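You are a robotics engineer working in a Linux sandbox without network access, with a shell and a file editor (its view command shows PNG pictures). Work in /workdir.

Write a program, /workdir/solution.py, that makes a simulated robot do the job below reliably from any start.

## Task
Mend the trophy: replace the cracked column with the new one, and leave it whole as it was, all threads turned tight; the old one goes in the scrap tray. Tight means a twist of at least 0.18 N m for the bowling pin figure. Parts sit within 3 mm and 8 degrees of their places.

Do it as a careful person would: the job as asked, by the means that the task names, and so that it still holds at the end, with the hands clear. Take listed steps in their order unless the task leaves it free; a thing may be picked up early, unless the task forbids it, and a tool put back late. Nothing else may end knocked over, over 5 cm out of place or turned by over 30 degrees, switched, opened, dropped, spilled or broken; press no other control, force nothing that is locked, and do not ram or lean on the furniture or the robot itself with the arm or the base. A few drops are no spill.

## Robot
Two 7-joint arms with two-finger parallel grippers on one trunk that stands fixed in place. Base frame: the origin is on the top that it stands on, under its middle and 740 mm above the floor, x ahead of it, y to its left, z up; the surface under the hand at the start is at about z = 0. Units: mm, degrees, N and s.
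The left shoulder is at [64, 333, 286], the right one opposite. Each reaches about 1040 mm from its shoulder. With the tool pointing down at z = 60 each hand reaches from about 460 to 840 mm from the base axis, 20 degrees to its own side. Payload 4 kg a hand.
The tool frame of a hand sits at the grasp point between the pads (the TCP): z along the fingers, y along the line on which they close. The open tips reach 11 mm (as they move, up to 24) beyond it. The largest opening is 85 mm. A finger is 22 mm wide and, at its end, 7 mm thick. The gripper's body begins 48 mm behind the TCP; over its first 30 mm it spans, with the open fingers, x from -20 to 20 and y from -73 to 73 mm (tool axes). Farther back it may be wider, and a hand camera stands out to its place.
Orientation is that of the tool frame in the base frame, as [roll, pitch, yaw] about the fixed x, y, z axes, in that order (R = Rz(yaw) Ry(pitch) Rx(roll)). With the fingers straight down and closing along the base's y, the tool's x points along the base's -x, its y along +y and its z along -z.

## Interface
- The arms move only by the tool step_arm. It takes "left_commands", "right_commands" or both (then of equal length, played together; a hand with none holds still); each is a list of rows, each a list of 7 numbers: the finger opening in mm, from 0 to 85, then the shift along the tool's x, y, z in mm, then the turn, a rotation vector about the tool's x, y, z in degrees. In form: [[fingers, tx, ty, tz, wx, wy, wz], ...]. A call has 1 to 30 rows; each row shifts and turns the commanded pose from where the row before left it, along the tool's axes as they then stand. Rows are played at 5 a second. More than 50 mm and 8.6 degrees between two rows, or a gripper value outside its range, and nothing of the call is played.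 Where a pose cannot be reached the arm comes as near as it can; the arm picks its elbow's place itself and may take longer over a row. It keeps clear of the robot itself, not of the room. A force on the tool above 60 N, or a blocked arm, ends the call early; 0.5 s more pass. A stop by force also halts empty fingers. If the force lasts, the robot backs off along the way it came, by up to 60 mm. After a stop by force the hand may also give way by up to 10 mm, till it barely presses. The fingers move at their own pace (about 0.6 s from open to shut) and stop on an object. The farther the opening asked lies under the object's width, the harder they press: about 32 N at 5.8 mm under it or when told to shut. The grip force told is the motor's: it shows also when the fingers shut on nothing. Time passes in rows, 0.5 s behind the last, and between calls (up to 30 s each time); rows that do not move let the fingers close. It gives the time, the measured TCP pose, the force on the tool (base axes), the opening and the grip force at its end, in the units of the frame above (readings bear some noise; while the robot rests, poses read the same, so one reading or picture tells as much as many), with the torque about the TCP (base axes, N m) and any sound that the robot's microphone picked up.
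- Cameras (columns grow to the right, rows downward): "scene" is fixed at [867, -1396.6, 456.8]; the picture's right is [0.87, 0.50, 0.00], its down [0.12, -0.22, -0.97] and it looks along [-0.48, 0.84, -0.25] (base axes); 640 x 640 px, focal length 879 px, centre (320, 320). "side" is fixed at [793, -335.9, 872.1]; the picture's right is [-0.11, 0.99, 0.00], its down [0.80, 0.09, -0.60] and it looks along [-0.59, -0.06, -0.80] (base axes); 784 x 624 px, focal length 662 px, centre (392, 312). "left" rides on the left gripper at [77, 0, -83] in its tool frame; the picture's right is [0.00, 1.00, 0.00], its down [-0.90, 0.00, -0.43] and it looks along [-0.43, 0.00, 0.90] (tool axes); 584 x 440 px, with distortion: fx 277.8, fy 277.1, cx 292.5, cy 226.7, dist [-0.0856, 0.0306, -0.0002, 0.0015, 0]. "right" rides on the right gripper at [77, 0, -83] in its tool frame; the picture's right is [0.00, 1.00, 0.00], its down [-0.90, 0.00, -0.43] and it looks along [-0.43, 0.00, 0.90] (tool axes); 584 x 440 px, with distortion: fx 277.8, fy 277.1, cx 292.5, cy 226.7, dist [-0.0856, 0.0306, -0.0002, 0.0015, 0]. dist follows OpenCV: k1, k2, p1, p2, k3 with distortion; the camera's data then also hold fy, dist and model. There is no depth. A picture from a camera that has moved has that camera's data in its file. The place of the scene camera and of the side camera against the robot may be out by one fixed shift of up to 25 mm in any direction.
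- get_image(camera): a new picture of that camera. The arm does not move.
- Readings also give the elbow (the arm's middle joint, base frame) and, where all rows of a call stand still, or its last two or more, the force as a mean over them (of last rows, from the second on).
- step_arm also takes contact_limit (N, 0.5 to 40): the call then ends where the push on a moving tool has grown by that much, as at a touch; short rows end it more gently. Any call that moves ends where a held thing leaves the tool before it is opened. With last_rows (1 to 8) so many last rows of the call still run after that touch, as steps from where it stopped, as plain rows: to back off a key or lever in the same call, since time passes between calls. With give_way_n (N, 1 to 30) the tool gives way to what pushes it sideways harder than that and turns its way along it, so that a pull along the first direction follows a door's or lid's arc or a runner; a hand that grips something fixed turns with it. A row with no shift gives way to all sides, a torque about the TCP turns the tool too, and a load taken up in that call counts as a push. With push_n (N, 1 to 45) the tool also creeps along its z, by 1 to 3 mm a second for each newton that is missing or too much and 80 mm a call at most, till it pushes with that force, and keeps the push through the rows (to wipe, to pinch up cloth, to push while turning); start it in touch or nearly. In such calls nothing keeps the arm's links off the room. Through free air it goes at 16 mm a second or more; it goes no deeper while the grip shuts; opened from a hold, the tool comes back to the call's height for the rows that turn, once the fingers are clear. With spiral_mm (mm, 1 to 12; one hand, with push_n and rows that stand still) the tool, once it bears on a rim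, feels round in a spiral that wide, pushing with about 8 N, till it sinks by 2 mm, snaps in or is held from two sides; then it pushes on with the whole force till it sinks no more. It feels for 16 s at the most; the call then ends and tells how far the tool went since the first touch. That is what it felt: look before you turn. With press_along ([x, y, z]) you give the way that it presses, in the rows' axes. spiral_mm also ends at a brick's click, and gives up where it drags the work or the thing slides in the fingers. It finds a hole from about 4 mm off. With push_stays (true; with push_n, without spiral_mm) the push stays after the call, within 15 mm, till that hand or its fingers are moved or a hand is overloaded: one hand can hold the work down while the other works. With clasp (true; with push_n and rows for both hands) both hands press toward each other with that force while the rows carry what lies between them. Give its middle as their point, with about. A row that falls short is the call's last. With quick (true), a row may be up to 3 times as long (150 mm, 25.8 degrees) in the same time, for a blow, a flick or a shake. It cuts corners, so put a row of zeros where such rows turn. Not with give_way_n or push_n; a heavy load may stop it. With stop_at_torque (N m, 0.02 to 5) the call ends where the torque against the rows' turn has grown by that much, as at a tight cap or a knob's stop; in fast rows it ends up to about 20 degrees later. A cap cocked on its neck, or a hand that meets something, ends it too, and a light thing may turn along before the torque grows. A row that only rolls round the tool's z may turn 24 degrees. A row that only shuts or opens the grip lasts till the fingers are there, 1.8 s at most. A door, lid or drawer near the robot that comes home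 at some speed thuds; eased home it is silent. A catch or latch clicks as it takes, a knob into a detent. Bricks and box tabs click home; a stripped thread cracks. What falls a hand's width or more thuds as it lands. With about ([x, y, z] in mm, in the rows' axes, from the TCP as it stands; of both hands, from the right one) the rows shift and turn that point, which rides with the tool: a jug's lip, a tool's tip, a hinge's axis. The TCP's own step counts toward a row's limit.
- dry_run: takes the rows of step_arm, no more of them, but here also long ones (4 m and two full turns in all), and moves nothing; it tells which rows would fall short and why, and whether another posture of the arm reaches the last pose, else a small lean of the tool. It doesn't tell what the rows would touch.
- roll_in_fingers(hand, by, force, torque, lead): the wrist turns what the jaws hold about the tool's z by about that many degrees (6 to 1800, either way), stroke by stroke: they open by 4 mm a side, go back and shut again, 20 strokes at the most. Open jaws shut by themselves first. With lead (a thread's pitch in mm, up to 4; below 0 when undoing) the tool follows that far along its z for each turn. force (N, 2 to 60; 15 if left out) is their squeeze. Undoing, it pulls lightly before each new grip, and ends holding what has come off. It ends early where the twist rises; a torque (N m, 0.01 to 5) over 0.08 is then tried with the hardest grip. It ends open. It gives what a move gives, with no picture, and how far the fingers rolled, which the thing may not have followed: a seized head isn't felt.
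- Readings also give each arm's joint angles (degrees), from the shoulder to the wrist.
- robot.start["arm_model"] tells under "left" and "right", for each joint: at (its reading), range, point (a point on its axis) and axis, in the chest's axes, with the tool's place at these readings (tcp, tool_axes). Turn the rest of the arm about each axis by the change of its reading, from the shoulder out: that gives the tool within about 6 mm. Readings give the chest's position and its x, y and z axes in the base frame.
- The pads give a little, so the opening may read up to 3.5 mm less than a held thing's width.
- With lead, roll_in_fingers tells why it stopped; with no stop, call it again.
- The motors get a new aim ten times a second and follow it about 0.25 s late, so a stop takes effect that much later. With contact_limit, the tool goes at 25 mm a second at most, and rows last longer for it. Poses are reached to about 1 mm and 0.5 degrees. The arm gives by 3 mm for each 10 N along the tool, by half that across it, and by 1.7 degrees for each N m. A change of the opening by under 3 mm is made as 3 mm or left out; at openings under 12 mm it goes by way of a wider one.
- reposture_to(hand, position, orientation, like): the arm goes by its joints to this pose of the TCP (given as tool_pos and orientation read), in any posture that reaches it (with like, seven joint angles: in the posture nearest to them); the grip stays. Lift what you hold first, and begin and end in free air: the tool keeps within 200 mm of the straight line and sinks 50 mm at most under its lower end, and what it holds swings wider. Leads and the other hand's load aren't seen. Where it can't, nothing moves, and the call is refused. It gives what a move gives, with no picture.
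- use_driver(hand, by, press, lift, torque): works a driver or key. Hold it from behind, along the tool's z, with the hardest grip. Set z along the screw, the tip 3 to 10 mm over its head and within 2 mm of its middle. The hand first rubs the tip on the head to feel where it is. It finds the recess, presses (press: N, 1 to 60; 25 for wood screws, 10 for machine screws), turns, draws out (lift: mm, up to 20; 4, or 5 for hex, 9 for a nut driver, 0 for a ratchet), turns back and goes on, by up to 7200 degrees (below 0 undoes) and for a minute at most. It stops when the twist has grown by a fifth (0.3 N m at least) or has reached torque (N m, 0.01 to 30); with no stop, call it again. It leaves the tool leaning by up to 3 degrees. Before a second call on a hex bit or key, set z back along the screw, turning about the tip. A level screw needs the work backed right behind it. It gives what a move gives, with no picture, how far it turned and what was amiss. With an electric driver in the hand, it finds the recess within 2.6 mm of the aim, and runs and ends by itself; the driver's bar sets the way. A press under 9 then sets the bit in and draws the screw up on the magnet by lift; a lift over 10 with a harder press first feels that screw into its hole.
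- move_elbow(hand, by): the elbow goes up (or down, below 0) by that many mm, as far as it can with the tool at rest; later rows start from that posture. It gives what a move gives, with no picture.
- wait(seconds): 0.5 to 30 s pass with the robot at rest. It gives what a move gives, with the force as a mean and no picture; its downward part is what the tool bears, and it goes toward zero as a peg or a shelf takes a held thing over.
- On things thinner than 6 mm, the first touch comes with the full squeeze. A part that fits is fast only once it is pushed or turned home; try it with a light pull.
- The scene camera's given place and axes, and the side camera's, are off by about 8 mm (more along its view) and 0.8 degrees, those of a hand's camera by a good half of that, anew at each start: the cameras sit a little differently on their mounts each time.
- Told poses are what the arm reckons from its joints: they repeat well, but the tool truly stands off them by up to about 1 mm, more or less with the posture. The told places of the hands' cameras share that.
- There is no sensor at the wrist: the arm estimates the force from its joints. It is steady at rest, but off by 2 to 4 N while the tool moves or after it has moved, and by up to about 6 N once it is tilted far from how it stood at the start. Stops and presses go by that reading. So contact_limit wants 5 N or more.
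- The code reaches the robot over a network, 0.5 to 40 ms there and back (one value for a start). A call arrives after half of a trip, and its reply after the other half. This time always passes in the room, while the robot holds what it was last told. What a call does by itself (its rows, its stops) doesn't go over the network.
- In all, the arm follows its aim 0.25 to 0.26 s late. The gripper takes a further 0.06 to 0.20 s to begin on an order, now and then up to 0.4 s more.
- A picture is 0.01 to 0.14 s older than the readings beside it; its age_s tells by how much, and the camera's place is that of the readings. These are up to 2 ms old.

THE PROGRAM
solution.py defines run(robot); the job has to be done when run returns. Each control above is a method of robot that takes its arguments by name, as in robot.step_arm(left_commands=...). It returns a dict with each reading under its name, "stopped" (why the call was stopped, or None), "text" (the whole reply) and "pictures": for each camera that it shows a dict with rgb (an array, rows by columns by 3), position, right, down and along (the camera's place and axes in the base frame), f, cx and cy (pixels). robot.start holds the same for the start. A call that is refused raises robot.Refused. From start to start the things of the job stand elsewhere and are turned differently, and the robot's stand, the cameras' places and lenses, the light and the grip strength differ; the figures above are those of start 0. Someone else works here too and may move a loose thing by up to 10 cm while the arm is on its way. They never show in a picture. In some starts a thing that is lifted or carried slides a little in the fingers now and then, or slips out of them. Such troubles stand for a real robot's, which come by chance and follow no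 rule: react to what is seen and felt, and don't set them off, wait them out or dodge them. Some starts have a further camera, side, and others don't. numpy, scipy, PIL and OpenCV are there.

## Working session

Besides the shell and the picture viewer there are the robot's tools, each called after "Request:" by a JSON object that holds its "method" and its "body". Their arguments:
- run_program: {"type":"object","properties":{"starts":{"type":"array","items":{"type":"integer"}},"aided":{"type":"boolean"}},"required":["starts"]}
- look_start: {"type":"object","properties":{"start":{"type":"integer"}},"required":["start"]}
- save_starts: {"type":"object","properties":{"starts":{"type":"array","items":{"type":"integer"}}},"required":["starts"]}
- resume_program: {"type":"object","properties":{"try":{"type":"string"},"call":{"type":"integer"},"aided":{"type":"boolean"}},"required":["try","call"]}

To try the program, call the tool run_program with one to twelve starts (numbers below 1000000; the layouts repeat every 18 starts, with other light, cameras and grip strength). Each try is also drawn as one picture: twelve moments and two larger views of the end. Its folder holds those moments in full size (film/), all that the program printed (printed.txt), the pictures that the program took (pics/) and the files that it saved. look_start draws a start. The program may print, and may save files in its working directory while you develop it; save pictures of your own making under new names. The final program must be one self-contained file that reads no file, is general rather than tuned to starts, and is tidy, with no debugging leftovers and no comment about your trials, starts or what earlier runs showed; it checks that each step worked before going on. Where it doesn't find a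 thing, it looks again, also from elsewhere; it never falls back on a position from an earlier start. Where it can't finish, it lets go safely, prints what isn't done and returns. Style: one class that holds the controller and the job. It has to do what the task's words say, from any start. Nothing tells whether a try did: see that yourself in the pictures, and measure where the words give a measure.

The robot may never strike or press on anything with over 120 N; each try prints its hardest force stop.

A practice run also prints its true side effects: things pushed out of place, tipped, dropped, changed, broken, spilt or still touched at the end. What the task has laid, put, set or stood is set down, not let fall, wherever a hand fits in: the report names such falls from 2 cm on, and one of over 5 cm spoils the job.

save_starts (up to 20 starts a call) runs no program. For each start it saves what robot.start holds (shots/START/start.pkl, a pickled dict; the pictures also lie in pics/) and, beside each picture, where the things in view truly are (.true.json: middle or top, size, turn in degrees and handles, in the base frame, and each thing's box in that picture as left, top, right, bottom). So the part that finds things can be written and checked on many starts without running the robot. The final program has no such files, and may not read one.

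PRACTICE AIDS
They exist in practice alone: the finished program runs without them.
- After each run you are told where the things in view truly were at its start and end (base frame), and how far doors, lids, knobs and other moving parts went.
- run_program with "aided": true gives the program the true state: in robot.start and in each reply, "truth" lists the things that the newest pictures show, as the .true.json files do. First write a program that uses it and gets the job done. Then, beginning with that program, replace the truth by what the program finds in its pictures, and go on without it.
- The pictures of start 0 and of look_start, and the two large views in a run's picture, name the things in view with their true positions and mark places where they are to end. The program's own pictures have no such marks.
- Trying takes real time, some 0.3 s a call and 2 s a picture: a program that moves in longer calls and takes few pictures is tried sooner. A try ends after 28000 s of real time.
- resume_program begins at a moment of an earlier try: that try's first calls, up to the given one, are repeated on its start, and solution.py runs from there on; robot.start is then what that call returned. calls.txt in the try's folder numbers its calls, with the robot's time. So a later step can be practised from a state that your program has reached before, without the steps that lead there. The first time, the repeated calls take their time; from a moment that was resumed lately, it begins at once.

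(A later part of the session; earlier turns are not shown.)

```bash
cd /workdir
for d in runs/016_start*; do echo "== $d $(grep '#' $d/log.txt | grep -o ' t[0-9]*/[0-9]*' | tail -1) grip $(grep -o 'gap 25\.[0-9] [0-9.]*' $d/log.txt | head -1) shoulder/tip stops $(grep 'n7 contact_limit=6' $d/log.txt | grep -c stopped)"; grep '^Trying\|^LOST\|^MOVED\|^LYING\|^twists\|GAVE\|not in view' $d/log.txt | cut -c1-200; grep "in hand" $d/log.txt | awk '{printf "%s", substr($3,1,3); for(i=4;i<=NF;i++) if($i!="True"&&$i!="off"&&$i!="column"&&$i!="tilt") printf " %s",$i; printf "; "}'; echo; done
```

```text
== runs/016_start30  t520/1076 grip gap 25.6 31.9 shoulder/tip stops 0
twists [0.04, 0.09, 0.16, 0.42]
fig [ 0.5 -0.3 1.3] 0; ris [0.1 0.5 0.2] 0; tie [ 0. -0.6 -0.7] 0; cra [ 0. 1.3 -0.5] 0; new [-0.1 0.4 -0.5] 1; tie [ 1.7 -0.9 -0.2] 1; ris [-0.1 0.2 -0.7] 0; fig [ 0.2 -0.5 -0.3] 0; 
== runs/016_start31  t683/1410 grip gap 25.5 34.1 shoulder/tip stops 32
Trying again: the new column does not go over the rod.
Trying again: the new column does not go over the rod.
twists [0.04, -0.01, 0.19, 0.3, 0.28]
fig [-0.7 -0.4 1.6] 0; ris [-0.3 0.5 0.2] 0; tie [ 0.2 -0.1 0.1] 0; cra [0.6 0.6 0.4] 0; new [1.1 0.5 0.7] 0; new [0.1 0.2 0.6] 0; new [0.3 0.4 0.4] 1; tie [-0.6 -0.4 0.2] 0; ris [0.4 0.1 0.1] 0; fig [-0.4 0.2 -0.1] 0; 
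== runs/016_start32  t534/1128 grip gap 25.8 35.3 shoulder/tip stops 1
twists [0.01, 0.05, 0.14, 0.32, 0.39]
fig [ 0.7 -1.2 1.3] 0; ris [-0.2 0.1 0. ] 0; tie [ 0. 0.5 -1.3] 0; cra [ 0.6 -0.5 0.8] 0; new [-0. 0.1 0.4] 0; tie [ 0.4 0.7 -0.5] 0; ris [-0.6 0.9 -0.6] 0; fig [ 1. -0.5 0. ] 1; 
== runs/016_start33  t522/1082 grip gap 25.9 34.2 shoulder/tip stops 0
twists [0.0, 0.05, 0.2, 0.34, 0.28]
fig [-1. -0.1 1.6] 0; ris [-0.6 0.9 0.3] 0; tie [-0.6 1.3 -0.2] 0; cra [0.4 0.6 0.2] 0; new [-0.2 0.6 -0.4] 1; tie [-0.1 1. -4.9] 3; ris [0.2 0.6 0. ] 0; fig [ 0.6 -2.2 2.3] 4; 
== runs/016_start34  t597/1215 grip gap 25.9 26.2 shoulder/tip stops 18
Trying again: the new column does not go over the rod.
twists [0.05, 0.04, 0.18, 0.23, 0.22, 0.34]
fig [0.2 1.9 1.1] 0; ris [ 0.4 -0. -0.4] 0; tie [-0. -0.2 -0.1] 0; cra [ 1.2 -0.3 0.8] 0; new [-0.1 0.3 0.4] 0; new [0.3 0.5 1.4] 1; tie [0.3 0. 0.5] 0; ris [-0.2 0.2 -0.4] 0; fig [-0.8 -0.1 0.9] 1; 
== runs/016_start35  t578/1187 grip gap 25.9 29.7 shoulder/tip stops 0
MOVED riser [281. 194.   0.] [319. 277.   0.]
Trying again: the riser has been moved.
LOST riser {'name': 'trophy riser', 'centre': [319.0, 277.0, 14.0], 'size': [40.0, 40.0, 28.0], 'yaw': -31.0, 'tilt': 0, 'foot_top_z': [0.0, 28.0]}
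twists [0.04, 0.06, 0.17, 0.3, 0.27]
fig [-0.2 0.3 1.6] 0; ris [ 1. -0.7 0.5] 0; tie [ 0.7 -0.1 -0.5] 0; cra [ 0.3 -0.5 -0.7] 0; new [ 0.1 -0.1 -0.2] 0; tie [-0.1 -0.8 0.3] 0; ris [ 0.5 -0.2 -0.3] 0; fig [ 0.2 -0.2 0.1] 0; 
== runs/016_start36  t540/1173 grip gap 25.8 26.9 shoulder/tip stops 2
MOVED tier [ 202. -449.    0.] [ 276. -451.    0.]
Trying again: the tier has been moved.
LOST tier {'name': 'marble tier', 'centre': [276.0, -451.0, 8.0], 'size': [56.0, 56.0, 16.0], 'yaw': -115.0, 'tilt': 0, 'foot_top_z': [0.0, 16.0]}
twists [0.09, -0.01, 0.12, 0.27, 0.25, 0.36]
fig [0.2 0.1 0. ] 0; ris [-0.1 -0.5 -1. ] 0; tie [-0.2 0.3 -0.3] 0; cra [ 0.3 0.2 -0.5] 0; new [-0.8 -0.4 0.6] 0; tie [ 0.8 -0. 0.2] 0; ris [-1.5 -1. 0.1] 0; fig [-1. -1.1 -0.1] 1; 
== runs/016_start37  t570/1194 grip gap 25.5 28.1 shoulder/tip stops 6
Trying again: the tier has slipped out of the right hand.
LOST tier {'name': 'marble tier', 'centre': [184.0, -467.0, 8.0], 'size': [56.0, 56.0, 16.0], 'yaw': -154.0, 'tilt': 0, 'foot_top_z': [0.0, 16.0]}
MOVED riser [ 343. -307.    0.] [ 304. -276.    0.]
Trying again: the riser has been moved.
LOST riser {'name': 'trophy riser', 'centre': [304.0, -276.0, 14.0], 'size': [40.0, 40.0, 28.0], 'yaw': -88.0, 'tilt': 0, 'foot_top_z': [0.0, 28.0]}
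twists [0.05, 0.04, 0.23, 0.3, 0.3]
fig [-0.4 -0.2 0.9] 0; ris [ 0.1 0.6 -0.5] 0; tie [-0. -0.7 0.4] 0; cra [ 1.1 0. -0.4] 0; new [0.6 0. 0.3] 0; tie [-0.1 0. 0.2] 0; ris [ 0.7 0.3 -0.2] 0; fig [-0.3 -0.5 0.7] 3; 
== runs/016_start38  t536/1137 grip gap 25.7 35.8 shoulder/tip stops 2
twists [0.05, 0.09, 0.19, 0.35, 0.38]
fig [0.1 0.8 0.7] 0; ris [ 0.4 -0.8 0.3] 0; tie [-0.5 2. 0.4] 0; cra [-0.5 0.5 0.4] 1; new [-0.9 0.4 0.6] 0; tie [-1.1 -0.5 -7. ] 1; ris [-1.6 -0.2 0.9] 0; fig [-0.4 -0.8 -0.2] 0; 
== runs/016_start39  t694/1399 grip gap 25.5 26.0 shoulder/tip stops 45
MOVED new column [ 254. -390.    0.] [ 279. -463.    0.]
Trying again: the new column has been moved.
LOST new column {'name': 'column', 'centre': [279.0, -464.0, 38.0], 'size': [42.0, 42.0, 75.0], 'yaw': -172.0, 'tilt': 0, 'foot_top_z': [0.0, 75.0]}
Trying again: the new column does not go over the rod.
Trying again: the new column does not go over the rod.
twists [0.05, 0.08, 0.17, 0.29, 0.27]
fig [-1.2 -0.7 0.3] 0; ris [ 0.1 -0. 0.3] 0; tie [ 0.4 -0.3 -1.4] 0; cra [-0.5 -0.7 -0.6] 0; new [ 0.8 0.1 -0.1] 0; new [0.9 0.6 0.7] 1; new [ 1.3 -0. 0.6] 1; tie [ 0.9 -0.6 -0.3] 0; ris [0.8 0.6 0.6] 0; fig [0.1 0.8 1. ] 0; 
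== runs/016_start41  t548/1151 grip gap 25.7 27.7 shoulder/tip stops 0
twists [0.07, 0.09, 0.16, 0.24, 0.38]
fig [-0.4 0.4 0.7] 0; ris [0.2 0.6 0.6] 0; tie [ 0.1 0.4 -0.9] 0; cra [0.3 0.4 0.1] 0; new [ 0.2 0.4 -0.3] 0; tie [ 0.4 0.1 -0.3] 0; ris [0.3 1.1 0.2] 0; fig [-0.3 -0.2 -0.4] 0; 
== runs/016_start42  t556/1121 grip gap 25.9 32.0 shoulder/tip stops 0
twists [0.1, 0.04, 0.17, 0.28, 0.39]
fig [-0.2 -0.3 0.6] 0; ris [-0.8 -1. 1.2] 0; tie [ 0.4 0.7 -0.6] 0; cra [-0.1 0.1 -0.6] 0; new [-0.5 0.1 -0.8] 0; tie [0.2 0.1 0. ] 0; ris [-0. -0.4 -0.8] 0; fig [-0.1 -0.5 -0.1] 0; 
```

```bash
cd /workdir && for s in 31 39; do awk '/PLAN new column/{f=1} /PLAN tier rod/{f=0} f' runs/016_start$s/log.txt | grep "PLAN\|n7 contact\|in hand\|Trying\|n5 cont\|n8 cont" | sed 's/step_a //; s/contact_limit/cl/; s/gap.*elb [0-9]*//; s/{.stopped.: .stopped in/STOP/; s/(right.*//; s/(left.*//' | cut -c1-130 | head -42; done
```

```text
PLAN new column rod right -30 rod [205. 183.  42.]
   in hand new column True off [1.1 0.5 0.7] tilt 0
  #185 r n7 cl=6 t303/643 [209.  183.2 230.9] st [-66.9 -30.1] F [-2.  -0.6  0.9] Mz -0.41  
  #187 r n7 cl=6 t306/647 [208.7 183.4 217.7] st [-66.9 -29.7] F [-0.3  0.1 -1.2] Mz -0.32  STOP row 7 
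  #190 r n7 cl=6 t309/653 [209.5 183.7 218. ] st [-66.9 -30.3] F [-2.2 -0.1 -1. ] Mz -0.27  STOP row 6 
  #193 r n7 cl=6 t312/661 [209.4 183.9 218. ] st [-66.9 -30. ] F [-4.2  0.9  0. ] Mz -0.04  STOP row 7 
  #196 r n7 cl=6 t315/668 [208.8 184.6 218.2] st [-66.9 -29.7] F [-1.8 -0.2  0.7] Mz -0.32  STOP row 7 
  #199 r n7 cl=6 t319/674 [207.7 183.7 217.9] st [-67.  -30.2] F [-2.3  1.8  1.7] Mz -0.14  STOP row 7 
  #202 r n7 cl=6 t322/680 [208.8 182.4 217.8] st [-66.6 -29.9] F [-1.8 -0.4  2.7] Mz -0.26  STOP row 7 
  #205 r n7 cl=6 t326/688 [209.6 183.  218. ] st [-67.  -30.3] F [ 0.4 -0.4  2.7] Mz -0.47  STOP row 7 
  #208 r n7 cl=6 t329/695 [209.8 183.3 218. ] st [-66.6 -30.2] F [-3.   0.1  1.9] Mz -0.31  STOP row 7 
  #211 r n7 cl=6 t332/702 [210.1 184.  218. ] st [-66.8 -29.8] F [-4.6 -0.5  0.8] Mz -0.3  STOP row 7 
  #214 r n7 cl=6 t336/708 [210.1 184.3 217.7] st [-66.7 -30.1] F [-5.2 -4.2 -0.5] Mz -0.5  STOP row 7 
  #217 r n7 cl=6 t339/714 [209.4 185.5 218.2] st [-66.9 -29.8] F [-3.6 -3.5 -0.1] Mz -0.22  STOP row 7 
  #220 r n7 cl=6 t342/721 [209.1 184.3 218. ] st [-66.9 -29.5] F [-1.9 -1.  -0.6] Mz -0.46  STOP row 7 
  #223 r n7 cl=6 t346/728 [207.6 183.6 218. ] st [-67.  -29.7] F [0.1 0.3 0.2] Mz -0.3  STOP row 7 
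  #226 r n7 cl=6 t350/736 [207.3 182.9 218. ] st [-66.9 -29.8] F [2.5 1.2 1. ] Mz -0.23  STOP row 7 
  #229 r n7 cl=6 t353/743 [207.3 182.5 218.1] st [-67.1 -30.2] F [2.9 3.6 0.9] Mz -0.4  STOP row 6 
  #232 r n7 cl=6 t356/749 [208.7 181.9 218.1] st [-66.8 -30.5] F [-0.7  5.8  3.8] Mz -0.15  
  #235 r n7 cl=6 t359/756 [208.8 182.5 217.9] st [-66.4 -30.4] F [0.3 1.5 1. ] Mz -0.14  STOP row 6 
Trying again: the new column does not go over the rod.
PLAN new column rod right -30 rod [205. 183.  42.]
   in hand new column True off [0.1 0.2 0.6] tilt 0
  #243 r n7 cl=6 t366/768 [209.3 183.3 230.7] st [-66.9 -29.9] F [-3.1 -1.5 -0.2] Mz -0.43  
  #245 r n7 cl=6 t368/774 [209.3 183.2 217.9] st [-66.8 -29.9] F [-0.8 -2.   0.4] Mz -0.36  STOP row 7 
  #248 r n7 cl=6 t372/782 [209.7 183.6 217.9] st [-66.9 -30.3] F [-3.3 -1.1  0.5] Mz -0.41  STOP row 7 
  #251 r n7 cl=6 t375/788 [209.9 184.3 217.9] st [-66.8 -30.3] F [-3.3 -2.   0.3] Mz -0.17  STOP row 6 
  #254 r n7 cl=6 t379/795 [208.1 184.2 218. ] st [-66.9 -29.6] F [-1.3 -2.   0.1] Mz -0.3  STOP row 7 
  #257 r n7 cl=6 t382/801 [207.7 183.7 217.8] st [-66.9 -30.1] F [ 0.2 -0.3  0.2] Mz -0.39  STOP row 7 
  #260 r n7 cl=6 t385/807 [209.1 182.2 217.7] st [-66.8 -30.1] F [-0.4  0.4 -0.7] Mz -0.19  STOP row 7 
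  #263 r n7 cl=6 t389/814 [209.3 183.1 217.9] st [-66.8 -29.8] F [-1.6  0.3  0.3] Mz -0.43  STOP row 7 
  #266 r n7 cl=6 t392/820 [210.  183.6 217.8] st [-66.7 -30.3] F [-4.6 -0.1 -0.1] Mz -0.36  STOP row 7 
  #269 r n7 cl=6 t396/826 [210.3 184.  217.7] st [-66.8 -30.3] F [-3.5  0.1  0.3] Mz -0.26  STOP row 7 
  #272 r n7 cl=6 t399/833 [210.2 184.6 217.9] st [-66.7 -29.9] F [-2.9 -2.6  0.6] Mz -0.38  STOP row 6 
  #275 r n7 cl=6 t402/839 [209.8 184.7 217.9] st [-66.9 -29.6] F [-0.1 -3.2  0. ] Mz -0.15  STOP row 7 
  #278 r n7 cl=6 t406/845 [208.7 184.5 217.5] st [-66.9 -29.6] F [-1.  -0.3 -1.9] Mz -0.25  STOP row 7 
  #281 r n7 cl=6 t409/852 [207.3 183.5 217.9] st [-67.2 -29.5] F [ 0.2  0.5 -0.2] Mz -0.18  STOP row 7 
  #284 r n7 cl=6 t413/862 [207.5 182.9 217.9] st [-66.9 -30.1] F [2.1 0.6 0. ] Mz -0.26  STOP row 7 
  #287 r n7 cl=6 t416/869 [207.1 182.2 217.4] st [-66.9 -29.9] F [ 0.1  2.3 -0.1] Mz -0.4  STOP row 7 
  #290 r n7 cl=6 t420/876 [208.5 181.7 217.8] st [-66.6 -30.5] F [-1.4  2.7  4.2] Mz -0.26  
  #293 r n7 cl=6 t423/882 [208.4 182.  217.8] st [-66.6 -30.2] F [-0.2 -1.   0.2] Mz -0.58  STOP row 7 
Trying again: the new column does not go over the rod.
PLAN new column rod right -30 rod [ 163. -233.   42.]
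Trying again: the new column has been moved.
PLAN new column rod right -30 rod [ 163. -233.   42.]
   in hand new column True off [ 0.8  0.1 -0.1] tilt 0
  #183 r n7 cl=6 t294/606 [ 165.6 -228.8  234.9] st [  5.9 -29.9] F [ 1.1 -0.5  1.6] Mz 0.0  STOP row 6 
  #186 r n7 cl=6 t297/612 [ 166.5 -230.8  230.5] st [  7.3 -30.1] F [-1.  -0.5  1.5] Mz 0.02  
  #188 r n7 cl=6 t300/618 [ 166.2 -230.5  217.9] st [  6.6 -30.1] F [-2.7 -2.3  2.8] Mz 0.04  STOP row 5 
  #191 r n7 cl=6 t303/623 [ 168.2 -230.   218.3] st [  7.5 -30.4] F [-1.6 -1.   1.8] Mz 0.09  STOP row 5 
  #194 r n7 cl=6 t306/630 [ 167.3 -229.9  218.2] st [  6.7 -29.9] F [-1.5 -2.5  2.9] Mz -0.19  STOP row 6 
  #197 r n7 cl=6 t309/636 [ 166.8 -229.3  218.1] st [  7.  -29.8] F [-1.9 -1.9  3.7] Mz 0.08  STOP row 5 
  #200 r n7 cl=6 t312/643 [ 166.  -229.6  217.9] st [  6.3 -29.9] F [-0.9 -1.2  1.7] Mz 0.21  STOP row 5 
  #203 r n7 cl=6 t315/649 [ 166.8 -230.7  217.6] st [  7.3 -30.1] F [2.2 0.5 0.8] Mz 0.13  STOP row 6 
  #206 r n7 cl=6 t318/655 [ 167.4 -230.5  218.1] st [  6.9 -29.9] F [-1.6  1.3  1.8] Mz 0.17  STOP row 6 
  #209 r n7 cl=6 t321/661 [ 168.9 -230.   218.6] st [  7.7 -30.2] F [-3.4  1.4  1.9] Mz 0.18  STOP row 6 
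  #212 r n7 cl=6 t324/667 [ 168.5 -229.8  218.4] st [  7.  -30.1] F [-1.4 -0.5  1.8] Mz 0.05  STOP row 5 
  #215 r n7 cl=6 t327/674 [ 168.2 -228.9  218.4] st [  7.1 -30.4] F [-1.8 -2.9  1.6] Mz 0.07  STOP row 5 
  #218 r n7 cl=6 t330/680 [ 166.8 -228.8  218.1] st [  6.2 -30.2] F [-1.2 -4.   2.4] Mz 0.12  STOP row 5 
  #221 r n7 cl=6 t333/687 [ 166.2 -228.4  218.1] st [  6.3 -30. ] F [ 1.7 -5.2  1.7] Mz 0.03  STOP row 6 
  #224 r n7 cl=6 t336/693 [ 165.4 -228.8  217.9] st [  6.2 -29.5] F [ 0.7 -2.1  2.6] Mz 0.21  STOP row 6 
  #227 r n7 cl=6 t339/698 [ 165.3 -230.4  217.8] st [  6.3 -29.9] F [3.4 0.  1.1] Mz 0.16  STOP row 5 
  #230 r n7 cl=6 t342/705 [ 166.3 -231.6  217.8] st [  7.3 -29.9] F [-0.1  0.7  0.8] Mz 0.12  STOP row 6 
  #233 r n7 cl=6 t345/711 [ 167.  -232.1  218.1] st [  7.7 -30.4] F [-1.1  2.3  1.1] Mz 0.16  STOP row 5 
  #236 r n7 cl=6 t348/718 [ 167.1 -232.1  218.2] st [  7.2 -30. ] F [-2.5  0.3  1.9] Mz 0.14  STOP row 5 
Trying again: the new column does not go over the rod.
PLAN new column rod right -30 rod [ 163. -233.   42.]
   in hand new column True off [0.9 0.6 0.7] tilt 1
  #245 r n7 cl=6 t355/732 [ 167.  -229.9  231.2] st [  7.8 -29.9] F [ 0.7 -0.7  1.3] Mz 0.12  
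  #247 r n7 cl=6 t357/737 [ 166.8 -230.2  217.7] st [  8.  -29.9] F [-0.5  0.   1.5] Mz 0.16  STOP row 6 
  #250 r n7 cl=6 t360/743 [ 167.2 -230.   217.6] st [  8.  -30.3] F [-1.1 -0.1  1.7] Mz 0.18  STOP row 6 
  #253 r n7 cl=6 t364/750 [ 166.9 -229.7  217.8] st [  7.8 -30.1] F [-1.2 -2.7  1. ] Mz 0.03  STOP row 6 
  #256 r n7 cl=6 t367/757 [ 166.5 -229.4  217.8] st [  7.6 -29.9] F [ 0.7 -2.   2.9] Mz 0.06  STOP row 6 
  #259 r n7 cl=6 t370/763 [ 165.4 -229.3  217.7] st [  7.4 -29.7] F [ 2.2 -0.1  2.4] Mz 0.08  STOP row 6 
  #262 r n7 cl=6 t373/768 [ 166.1 -230.9  217.4] st [  8.  -30.1] F [ 2.5 -0.6 -0.1] Mz 0.14  STOP row 6 
  #265 r n7 cl=6 t376/774 [ 167.1 -230.6  217.8] st [  8.2 -29.8] F [-0.1 -1.2  1. ] Mz 0.24  STOP row 6 
  #268 r n7 cl=6 t380/780 [ 167.4 -230.   217.8] st [  8.1 -30.2] F [-2.  -0.8  1.4] Mz 0.21  STOP row 6 
  #271 r n7 cl=6 t383/787 [ 167.9 -229.6  217.9] st [  7.6 -30.4] F [-1.9 -0.7  2.1] Mz 0.21  STOP row 6 
  #274 r n7 cl=6 t386/792 [ 167.5 -228.6  218.1] st [  8.  -30.1] F [-0.3 -3.7  0.1] Mz 0.17  STOP row 5 
  #277 r n7 cl=6 t389/798 [ 166.6 -228.2  217.9] st [  7.3 -30.1] F [ 1.4 -3.1  2.7] Mz 0.2  STOP row 6 
  #280 r n7 cl=6 t392/804 [ 165.7 -228.4  218. ] st [  7.2 -29.5] F [ 1.2 -2.8  2.4] Mz 0.01  STOP row 6 
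  #283 r n7 cl=6 t395/810 [ 165.7 -228.9  217.9] st [  6.9 -29.8] F [ 3.2 -1.5  1.8] Mz 0.03  STOP row 6 
  #286 r n7 cl=6 t398/816 [ 164.9 -230.1  218.1] st [  7.7 -29.8] F [4.3 0.2 1.8] Mz 0.01  STOP row 5 
  #289 r n7 cl=6 t401/823 [ 165.8 -231.3  217.6] st [  8.1 -30. ] F [ 0.4 -0.4  0.9] Mz 0.18  STOP row 6 
```

```bash
cd /workdir; wc -l parts/*.py dev/*.py; cat parts/10_head.py parts/20_body.py parts/30_things.py
```

```text
  114 parts/10_head.py
   63 parts/20_body.py
   67 parts/30_things.py
  282 parts/50_control.py
  108 parts/70_plan.py
  233 parts/80_job.py
   63 dev/common.py
   14 dev/exp_insert.py
   15 dev/exp_torque.py
   14 dev/survey.py
    9 dev/truth.py
   83 dev/truthlib.py
 1065 total
"""Mend the bowling trophy: swap its cracked column for the new one.

The figure is unscrewed; figure, riser and tier are lifted off the rod and set aside; the cracked
column goes into the scrap tray; the new column, tier and riser go over the rod, and the figure is
screwed tight.

Units are mm, degrees, N and N m. A pose is a 4 x 4 matrix in the base frame; a thing's own frame
sits in the middle of its foot. A hand's *state* is (bearing, radius, height, spin, tilt): its TCP in
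cylinder coordinates round its own arm, the heading of its camera side against that bearing, and
the lean of its fingers toward the camera side.
"""
import heapq
from collections import namedtuple

import cv2
import numpy as np
from scipy.spatial.transform import Rotation

HANDS = ("left", "right")
UP = np.array([0.0, 0.0, 1.0])

# ------------------------------------------------------------------------------------- geometry


def frame(position=(0, 0, 0), yaw=0.0, pitch=0.0, roll=0.0):
    """Pose, or array of poses, from a position and angles about the fixed x, y, z axes."""
    angles = np.stack(np.broadcast_arrays(roll, pitch, yaw), -1)
    shape = np.broadcast_shapes(angles.shape[:-1], np.shape(position)[:-1])
    pose = np.broadcast_to(np.eye(4), shape + (4, 4)).copy()
    turn = Rotation.from_euler("xyz", angles.reshape(-1, 3), degrees=True).as_matrix()
    pose[..., :3, :3] = turn.reshape(angles.shape[:-1] + (3, 3))
    pose[..., :3, 3] = position
    return pose


def nudge(step):
    """Pose from a shift and a rotation vector."""
    pose = np.eye(4)
    pose[:3, :3] = Rotation.from_rotvec(step[3:], degrees=True).as_matrix()
    pose[:3, 3] = step[:3]
    return pose


def step_between(a, b):
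    """Shift and rotation vector that lead from pose a to pose b, in the axes of a."""
    change = np.linalg.inv(a) @ b
    turn = Rotation.from_matrix(change[..., :3, :3]).as_rotvec(degrees=True)
    return np.concatenate([change[..., :3, 3], turn], -1)


def apply(pose, points):
    return np.asarray(points, float) @ np.swapaxes(pose[..., :3, :3], -1, -2) + pose[..., None, :3, 3]


def shifted(pose, shift):
    pose = pose.copy()
    pose[..., :3, 3] += shift
    return pose


def length(vectors):
    return np.linalg.norm(vectors, axis=-1)


def wrap(angle, period=360):
    return (angle + period / 2) % period - period / 2


def heading(vector):
    return np.degrees(np.arctan2(vector[..., 1], vector[..., 0]))


def direction(angle):
    angle = np.radians(angle)
    return np.stack([np.cos(angle), np.sin(angle), 0 * angle], -1)


def lean(pose):
    """Angle between a thing's axis and the vertical."""
    return np.degrees(np.arccos(np.clip(pose[2, 2], -1, 1)))


def grid(*axes):
    return np.stack(np.meshgrid(*axes, indexing="ij"), -1).reshape(-1, len(axes)).astype(float)


def chain(start, end, radius, count):
    """Balls (x, y, z, radius) along a line, or along each of an array of lines."""
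    centres = np.moveaxis(np.linspace(np.asarray(start, float), np.asarray(end, float), count), 0, -2)
    return np.concatenate([centres, np.full(centres.shape[:-1] + (1,), float(radius))], -1)


def carried(pose, balls):
    centres = apply(pose, balls[:, :3])
    return np.concatenate([centres, np.broadcast_to(balls[:, 3:], centres.shape[:-1] + (1,))], -1)


def gap_between(a, b):
    """Least distance between two sets of balls, for each leading index."""
    squares = (a[..., :3] ** 2).sum(-1)[..., :, None] + (b[..., :3] ** 2).sum(-1)[..., None, :]
    squares = squares - 2 * a[..., :3] @ np.swapaxes(b[..., :3], -1, -2)
    return (np.sqrt(np.maximum(squares, 0)) - a[..., :, None, 3] - b[..., None, :, 3]).min((-1, -2))


def block_distance(points, pose, half, is_round):
    """Signed distance of points from a box, or from a cylinder round the pose's z."""
    local = np.abs((points - pose[:3, 3]) @ pose[:3, :3])
    if is_round:
        excess = np.stack([np.hypot(local[..., 0], local[..., 1]) - half[0], local[..., 2] - half[2]], -1)
    else:
        excess = local - half
    return length(np.maximum(excess, 0)) + np.minimum(excess.max(-1), 0)


# ------------------------------------------------------------------------------------ the robot

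UPPER_ARM, FOREARM, WRIST_TO_TCP = 420.8, 314.3, 309.5
SPIN_LIMIT = 130            # beyond this the arm swings its elbow to spare the last joint
ROBOT_MARGIN = 16           # the arm refuses to come nearer to the robot itself
WALL_MARGIN = 35

MAST = np.vstack([[[0, 0, 15, 52], [0, 0, 65, 45]], chain([40, 0, 112], [-80, 0, 112], 30, 5),
                  chain([0, 0, 130], [-155, 0, 690], 21, 24), chain([-155, 0, 690], [-150, 0, 850], 26, 6),
                  chain([-110, -50, 845], [-110, 50, 845], 55, 3)])
HAND_BODY = np.vstack([chain([0, 0, -250], [0, 0, -105], 42, 5), chain([52, -30, -150], [52, 30, -150], 20, 3),
                       [[55, 0, -100, 14], [80, 0, -90, 21], [-48, 0, -100, 24]],
                       chain([0, -45, -72], [0, 45, -72], 24, 4)])


def finger_reach(opening):
    """How far the finger tips stand beyond the TCP at an opening."""
    return 11 + np.sqrt(57.15 ** 2 - (opening / 2 - 5) ** 2) - 43.1


def hand_balls(opening):
    tip, side = finger_reach(opening), opening / 2
    finger = [[x, side + 4, tip - z, 5] for x in (-6, 6) for z in (5, 14, 23)]
    finger += [[0, side + 11, tip - 38, 15], [0, side / 2 + 34, tip - 58, 17]]
    return np.vstack([HAND_BODY, finger, np.array(finger) * [1, -1, 1, 1]])


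def pedestal_balls(shoulder):
    return np.vstack([chain(shoulder * [1, 1, 0] + 20 * UP, shoulder - 45 * UP, 47, 7), [[*shoulder, 50]]])


def arm_balls(shoulder, elbow, wrist, bearing):
    """The moving links: first two balls of the shoulder, then the upper arm, elbow, forearm and wrist."""
    across = direction(bearing + 90)
    return np.concatenate([chain(shoulder - 24 * across, shoulder + 24 * across, 48, 2),
                           chain(shoulder + (elbow - shoulder) / 8, elbow, 48, 8),
                           chain(elbow - 25 * across, elbow + 25 * across, 48, 2),
                           chain(elbow + (wrist - elbow) / 6, wrist, 43, 6),
                           chain(wrist - 25 * across, wrist + 25 * across, 38, 2)], -2)


def posture(shoulder, poses):
    """Elbow-up posture for tool poses: the arm's balls, its elbow, its joints, and the degrees they can spare."""
    wrist = poses[..., :3, 3] - WRIST_TO_TCP * poses[..., :3, 2]
    out = wrist - shoulder
    bearing, span = heading(out), length(out)

    def corner(a, b, c):
        return np.degrees(np.arccos(np.clip((a * a + b * b - c * c) / (2 * a * b), -1, 1)))

    bend = 180 - corner(UPPER_ARM, FOREARM, span)
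    rise = np.degrees(np.arccos(out[..., 2] / span)) - corner(UPPER_ARM, span, FOREARM)
    elbow = shoulder + UPPER_ARM * frame(yaw=bearing, pitch=rise)[..., :3, 2]
    turn = np.swapaxes(frame(yaw=bearing, pitch=rise + bend)[..., :3, :3], -1, -2) @ poses[..., :3, :3] * [-1, -1, 1]
    twist = heading(turn[..., :2, 2])
    flex = np.degrees(np.arccos(np.clip(turn[..., 2, 2], -1, 1)))
    roll = heading(turn[..., 2, :2] * [-1, 1])
    spare = np.min([165 - abs(bearing), (bend - 12) / 2, 3 * (143 - bend), 110 - abs(twist), flex - 15, 114 - flex,
                    2 * (SPIN_LIMIT + 3 - abs(roll))], 0)
    joints = np.stack([bearing, rise, 0 * rise, bend, -twist, flex, -roll], -1)
    return arm_balls(shoulder, elbow, wrist, bearing), elbow, joints, spare


# ----------------------------------------------------------------------------------- the things

ROD_TOP, ROD_SHOULDER, RING_TOP, TRAY_FLOOR = 173.0, 155.7, 42.0, 4.0
THREAD_PITCH, THREAD_TURNS = 1.0, 6.0
TIGHT, TWIST_DOUBT = 0.18, 0.13     # the twist asked for, and how far one reading of it may be out
PRESS = 1.5                 # the hand sinks by this for a stroke, to keep the base from turning along
TOUCH = 6                   # the least push that the arm feels for sure

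# name: (width where it is gripped, height)
PARTS = {"figure": (27.0, 92.0), "riser": (40.0, 28.0), "tier": (56.0, 16.0),
         "cracked column": (42.0, 75.0), "new column": (42.0, 75.0)}
SEATS = {"figure": 161.0, "riser": 133.0, "tier": 117.0, "cracked column": RING_TOP, "new column": RING_TOP}

LEAFLET_BOARD = frame([0, -96, 0], roll=-27)

# name: [(pose of a block's middle, half sizes, round or not)]
BLOCKS = {
    "base": [(frame([0, 0, 17]), (52.5, 52.5, 17), False), (frame([0, 0, 38]), (27, 27, 4), True),
             (frame([0, 0, 104]), (3, 3, 69), True)],
    "tray": [(frame([0, 0, 17.5]), (70, 60, 17.5), False)],
    "leaflet": [(LEAFLET_BOARD @ frame([0, 55, 149]), (210, 55, 149), False)],
    "figure": [(frame([0, 0, 46]), (17, 17, 46), True)],
    "riser": [(frame([0, 0, 14]), (20, 20, 14), True)],
    "tier": [(frame([0, 0, 8]), (28, 28, 8), False)],
    "cracked column": [(frame([0, 0, 37.5]), (22, 22, 37.5), True)],
    "new column": [(frame([0, 0, 37.5]), (22, 22, 37.5), True)],
}


def load_balls(name):
    """Balls that cover a part."""
    _, (radius, _, half_height), is_round = BLOCKS[name][0]
    if is_round:
        inset = min(radius / 2, half_height)
        return chain([0, 0, inset], [0, 0, 2 * half_height - inset], radius + 2, 4)
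    return np.c_[grid([-19, 0, 19], [-19, 0, 19], [half_height]), np.full(9, 13)]


def symmetries(name):
    """The turns about its axis that leave a part as it is."""
    return frame(yaw=np.arange(0, 360, 90 if name == "tier" else 15))


def opening_for(name):
    return PARTS[name][0] + 18


def grips_deep(name, tilt):
    """The rod must pass the palm, so a column is held deep only by a hand that leans enough."""
    return not name.endswith("column") or abs(tilt) >= 30


def upright_grasp(name, tilt):
    """Pose of the tool in the frame of a standing part, with the camera toward the part's x."""
    if name == "figure":
        height, inset = 42, 15.4
    elif name.endswith("column"):
        height, inset = (56, 15) if grips_deep(name, tilt) else (70.5, 7)
    else:
        height, inset = 10 + 0.15 * abs(tilt), 7
    return frame([0, 0, height], 0, -tilt, 180) @ frame([0, 0, inset - finger_reach(PARTS[name][0])])


Hold = namedtuple("Hold", "hand grasp merit")
Plan = namedtuple("Plan", "hand grasp place where")
```

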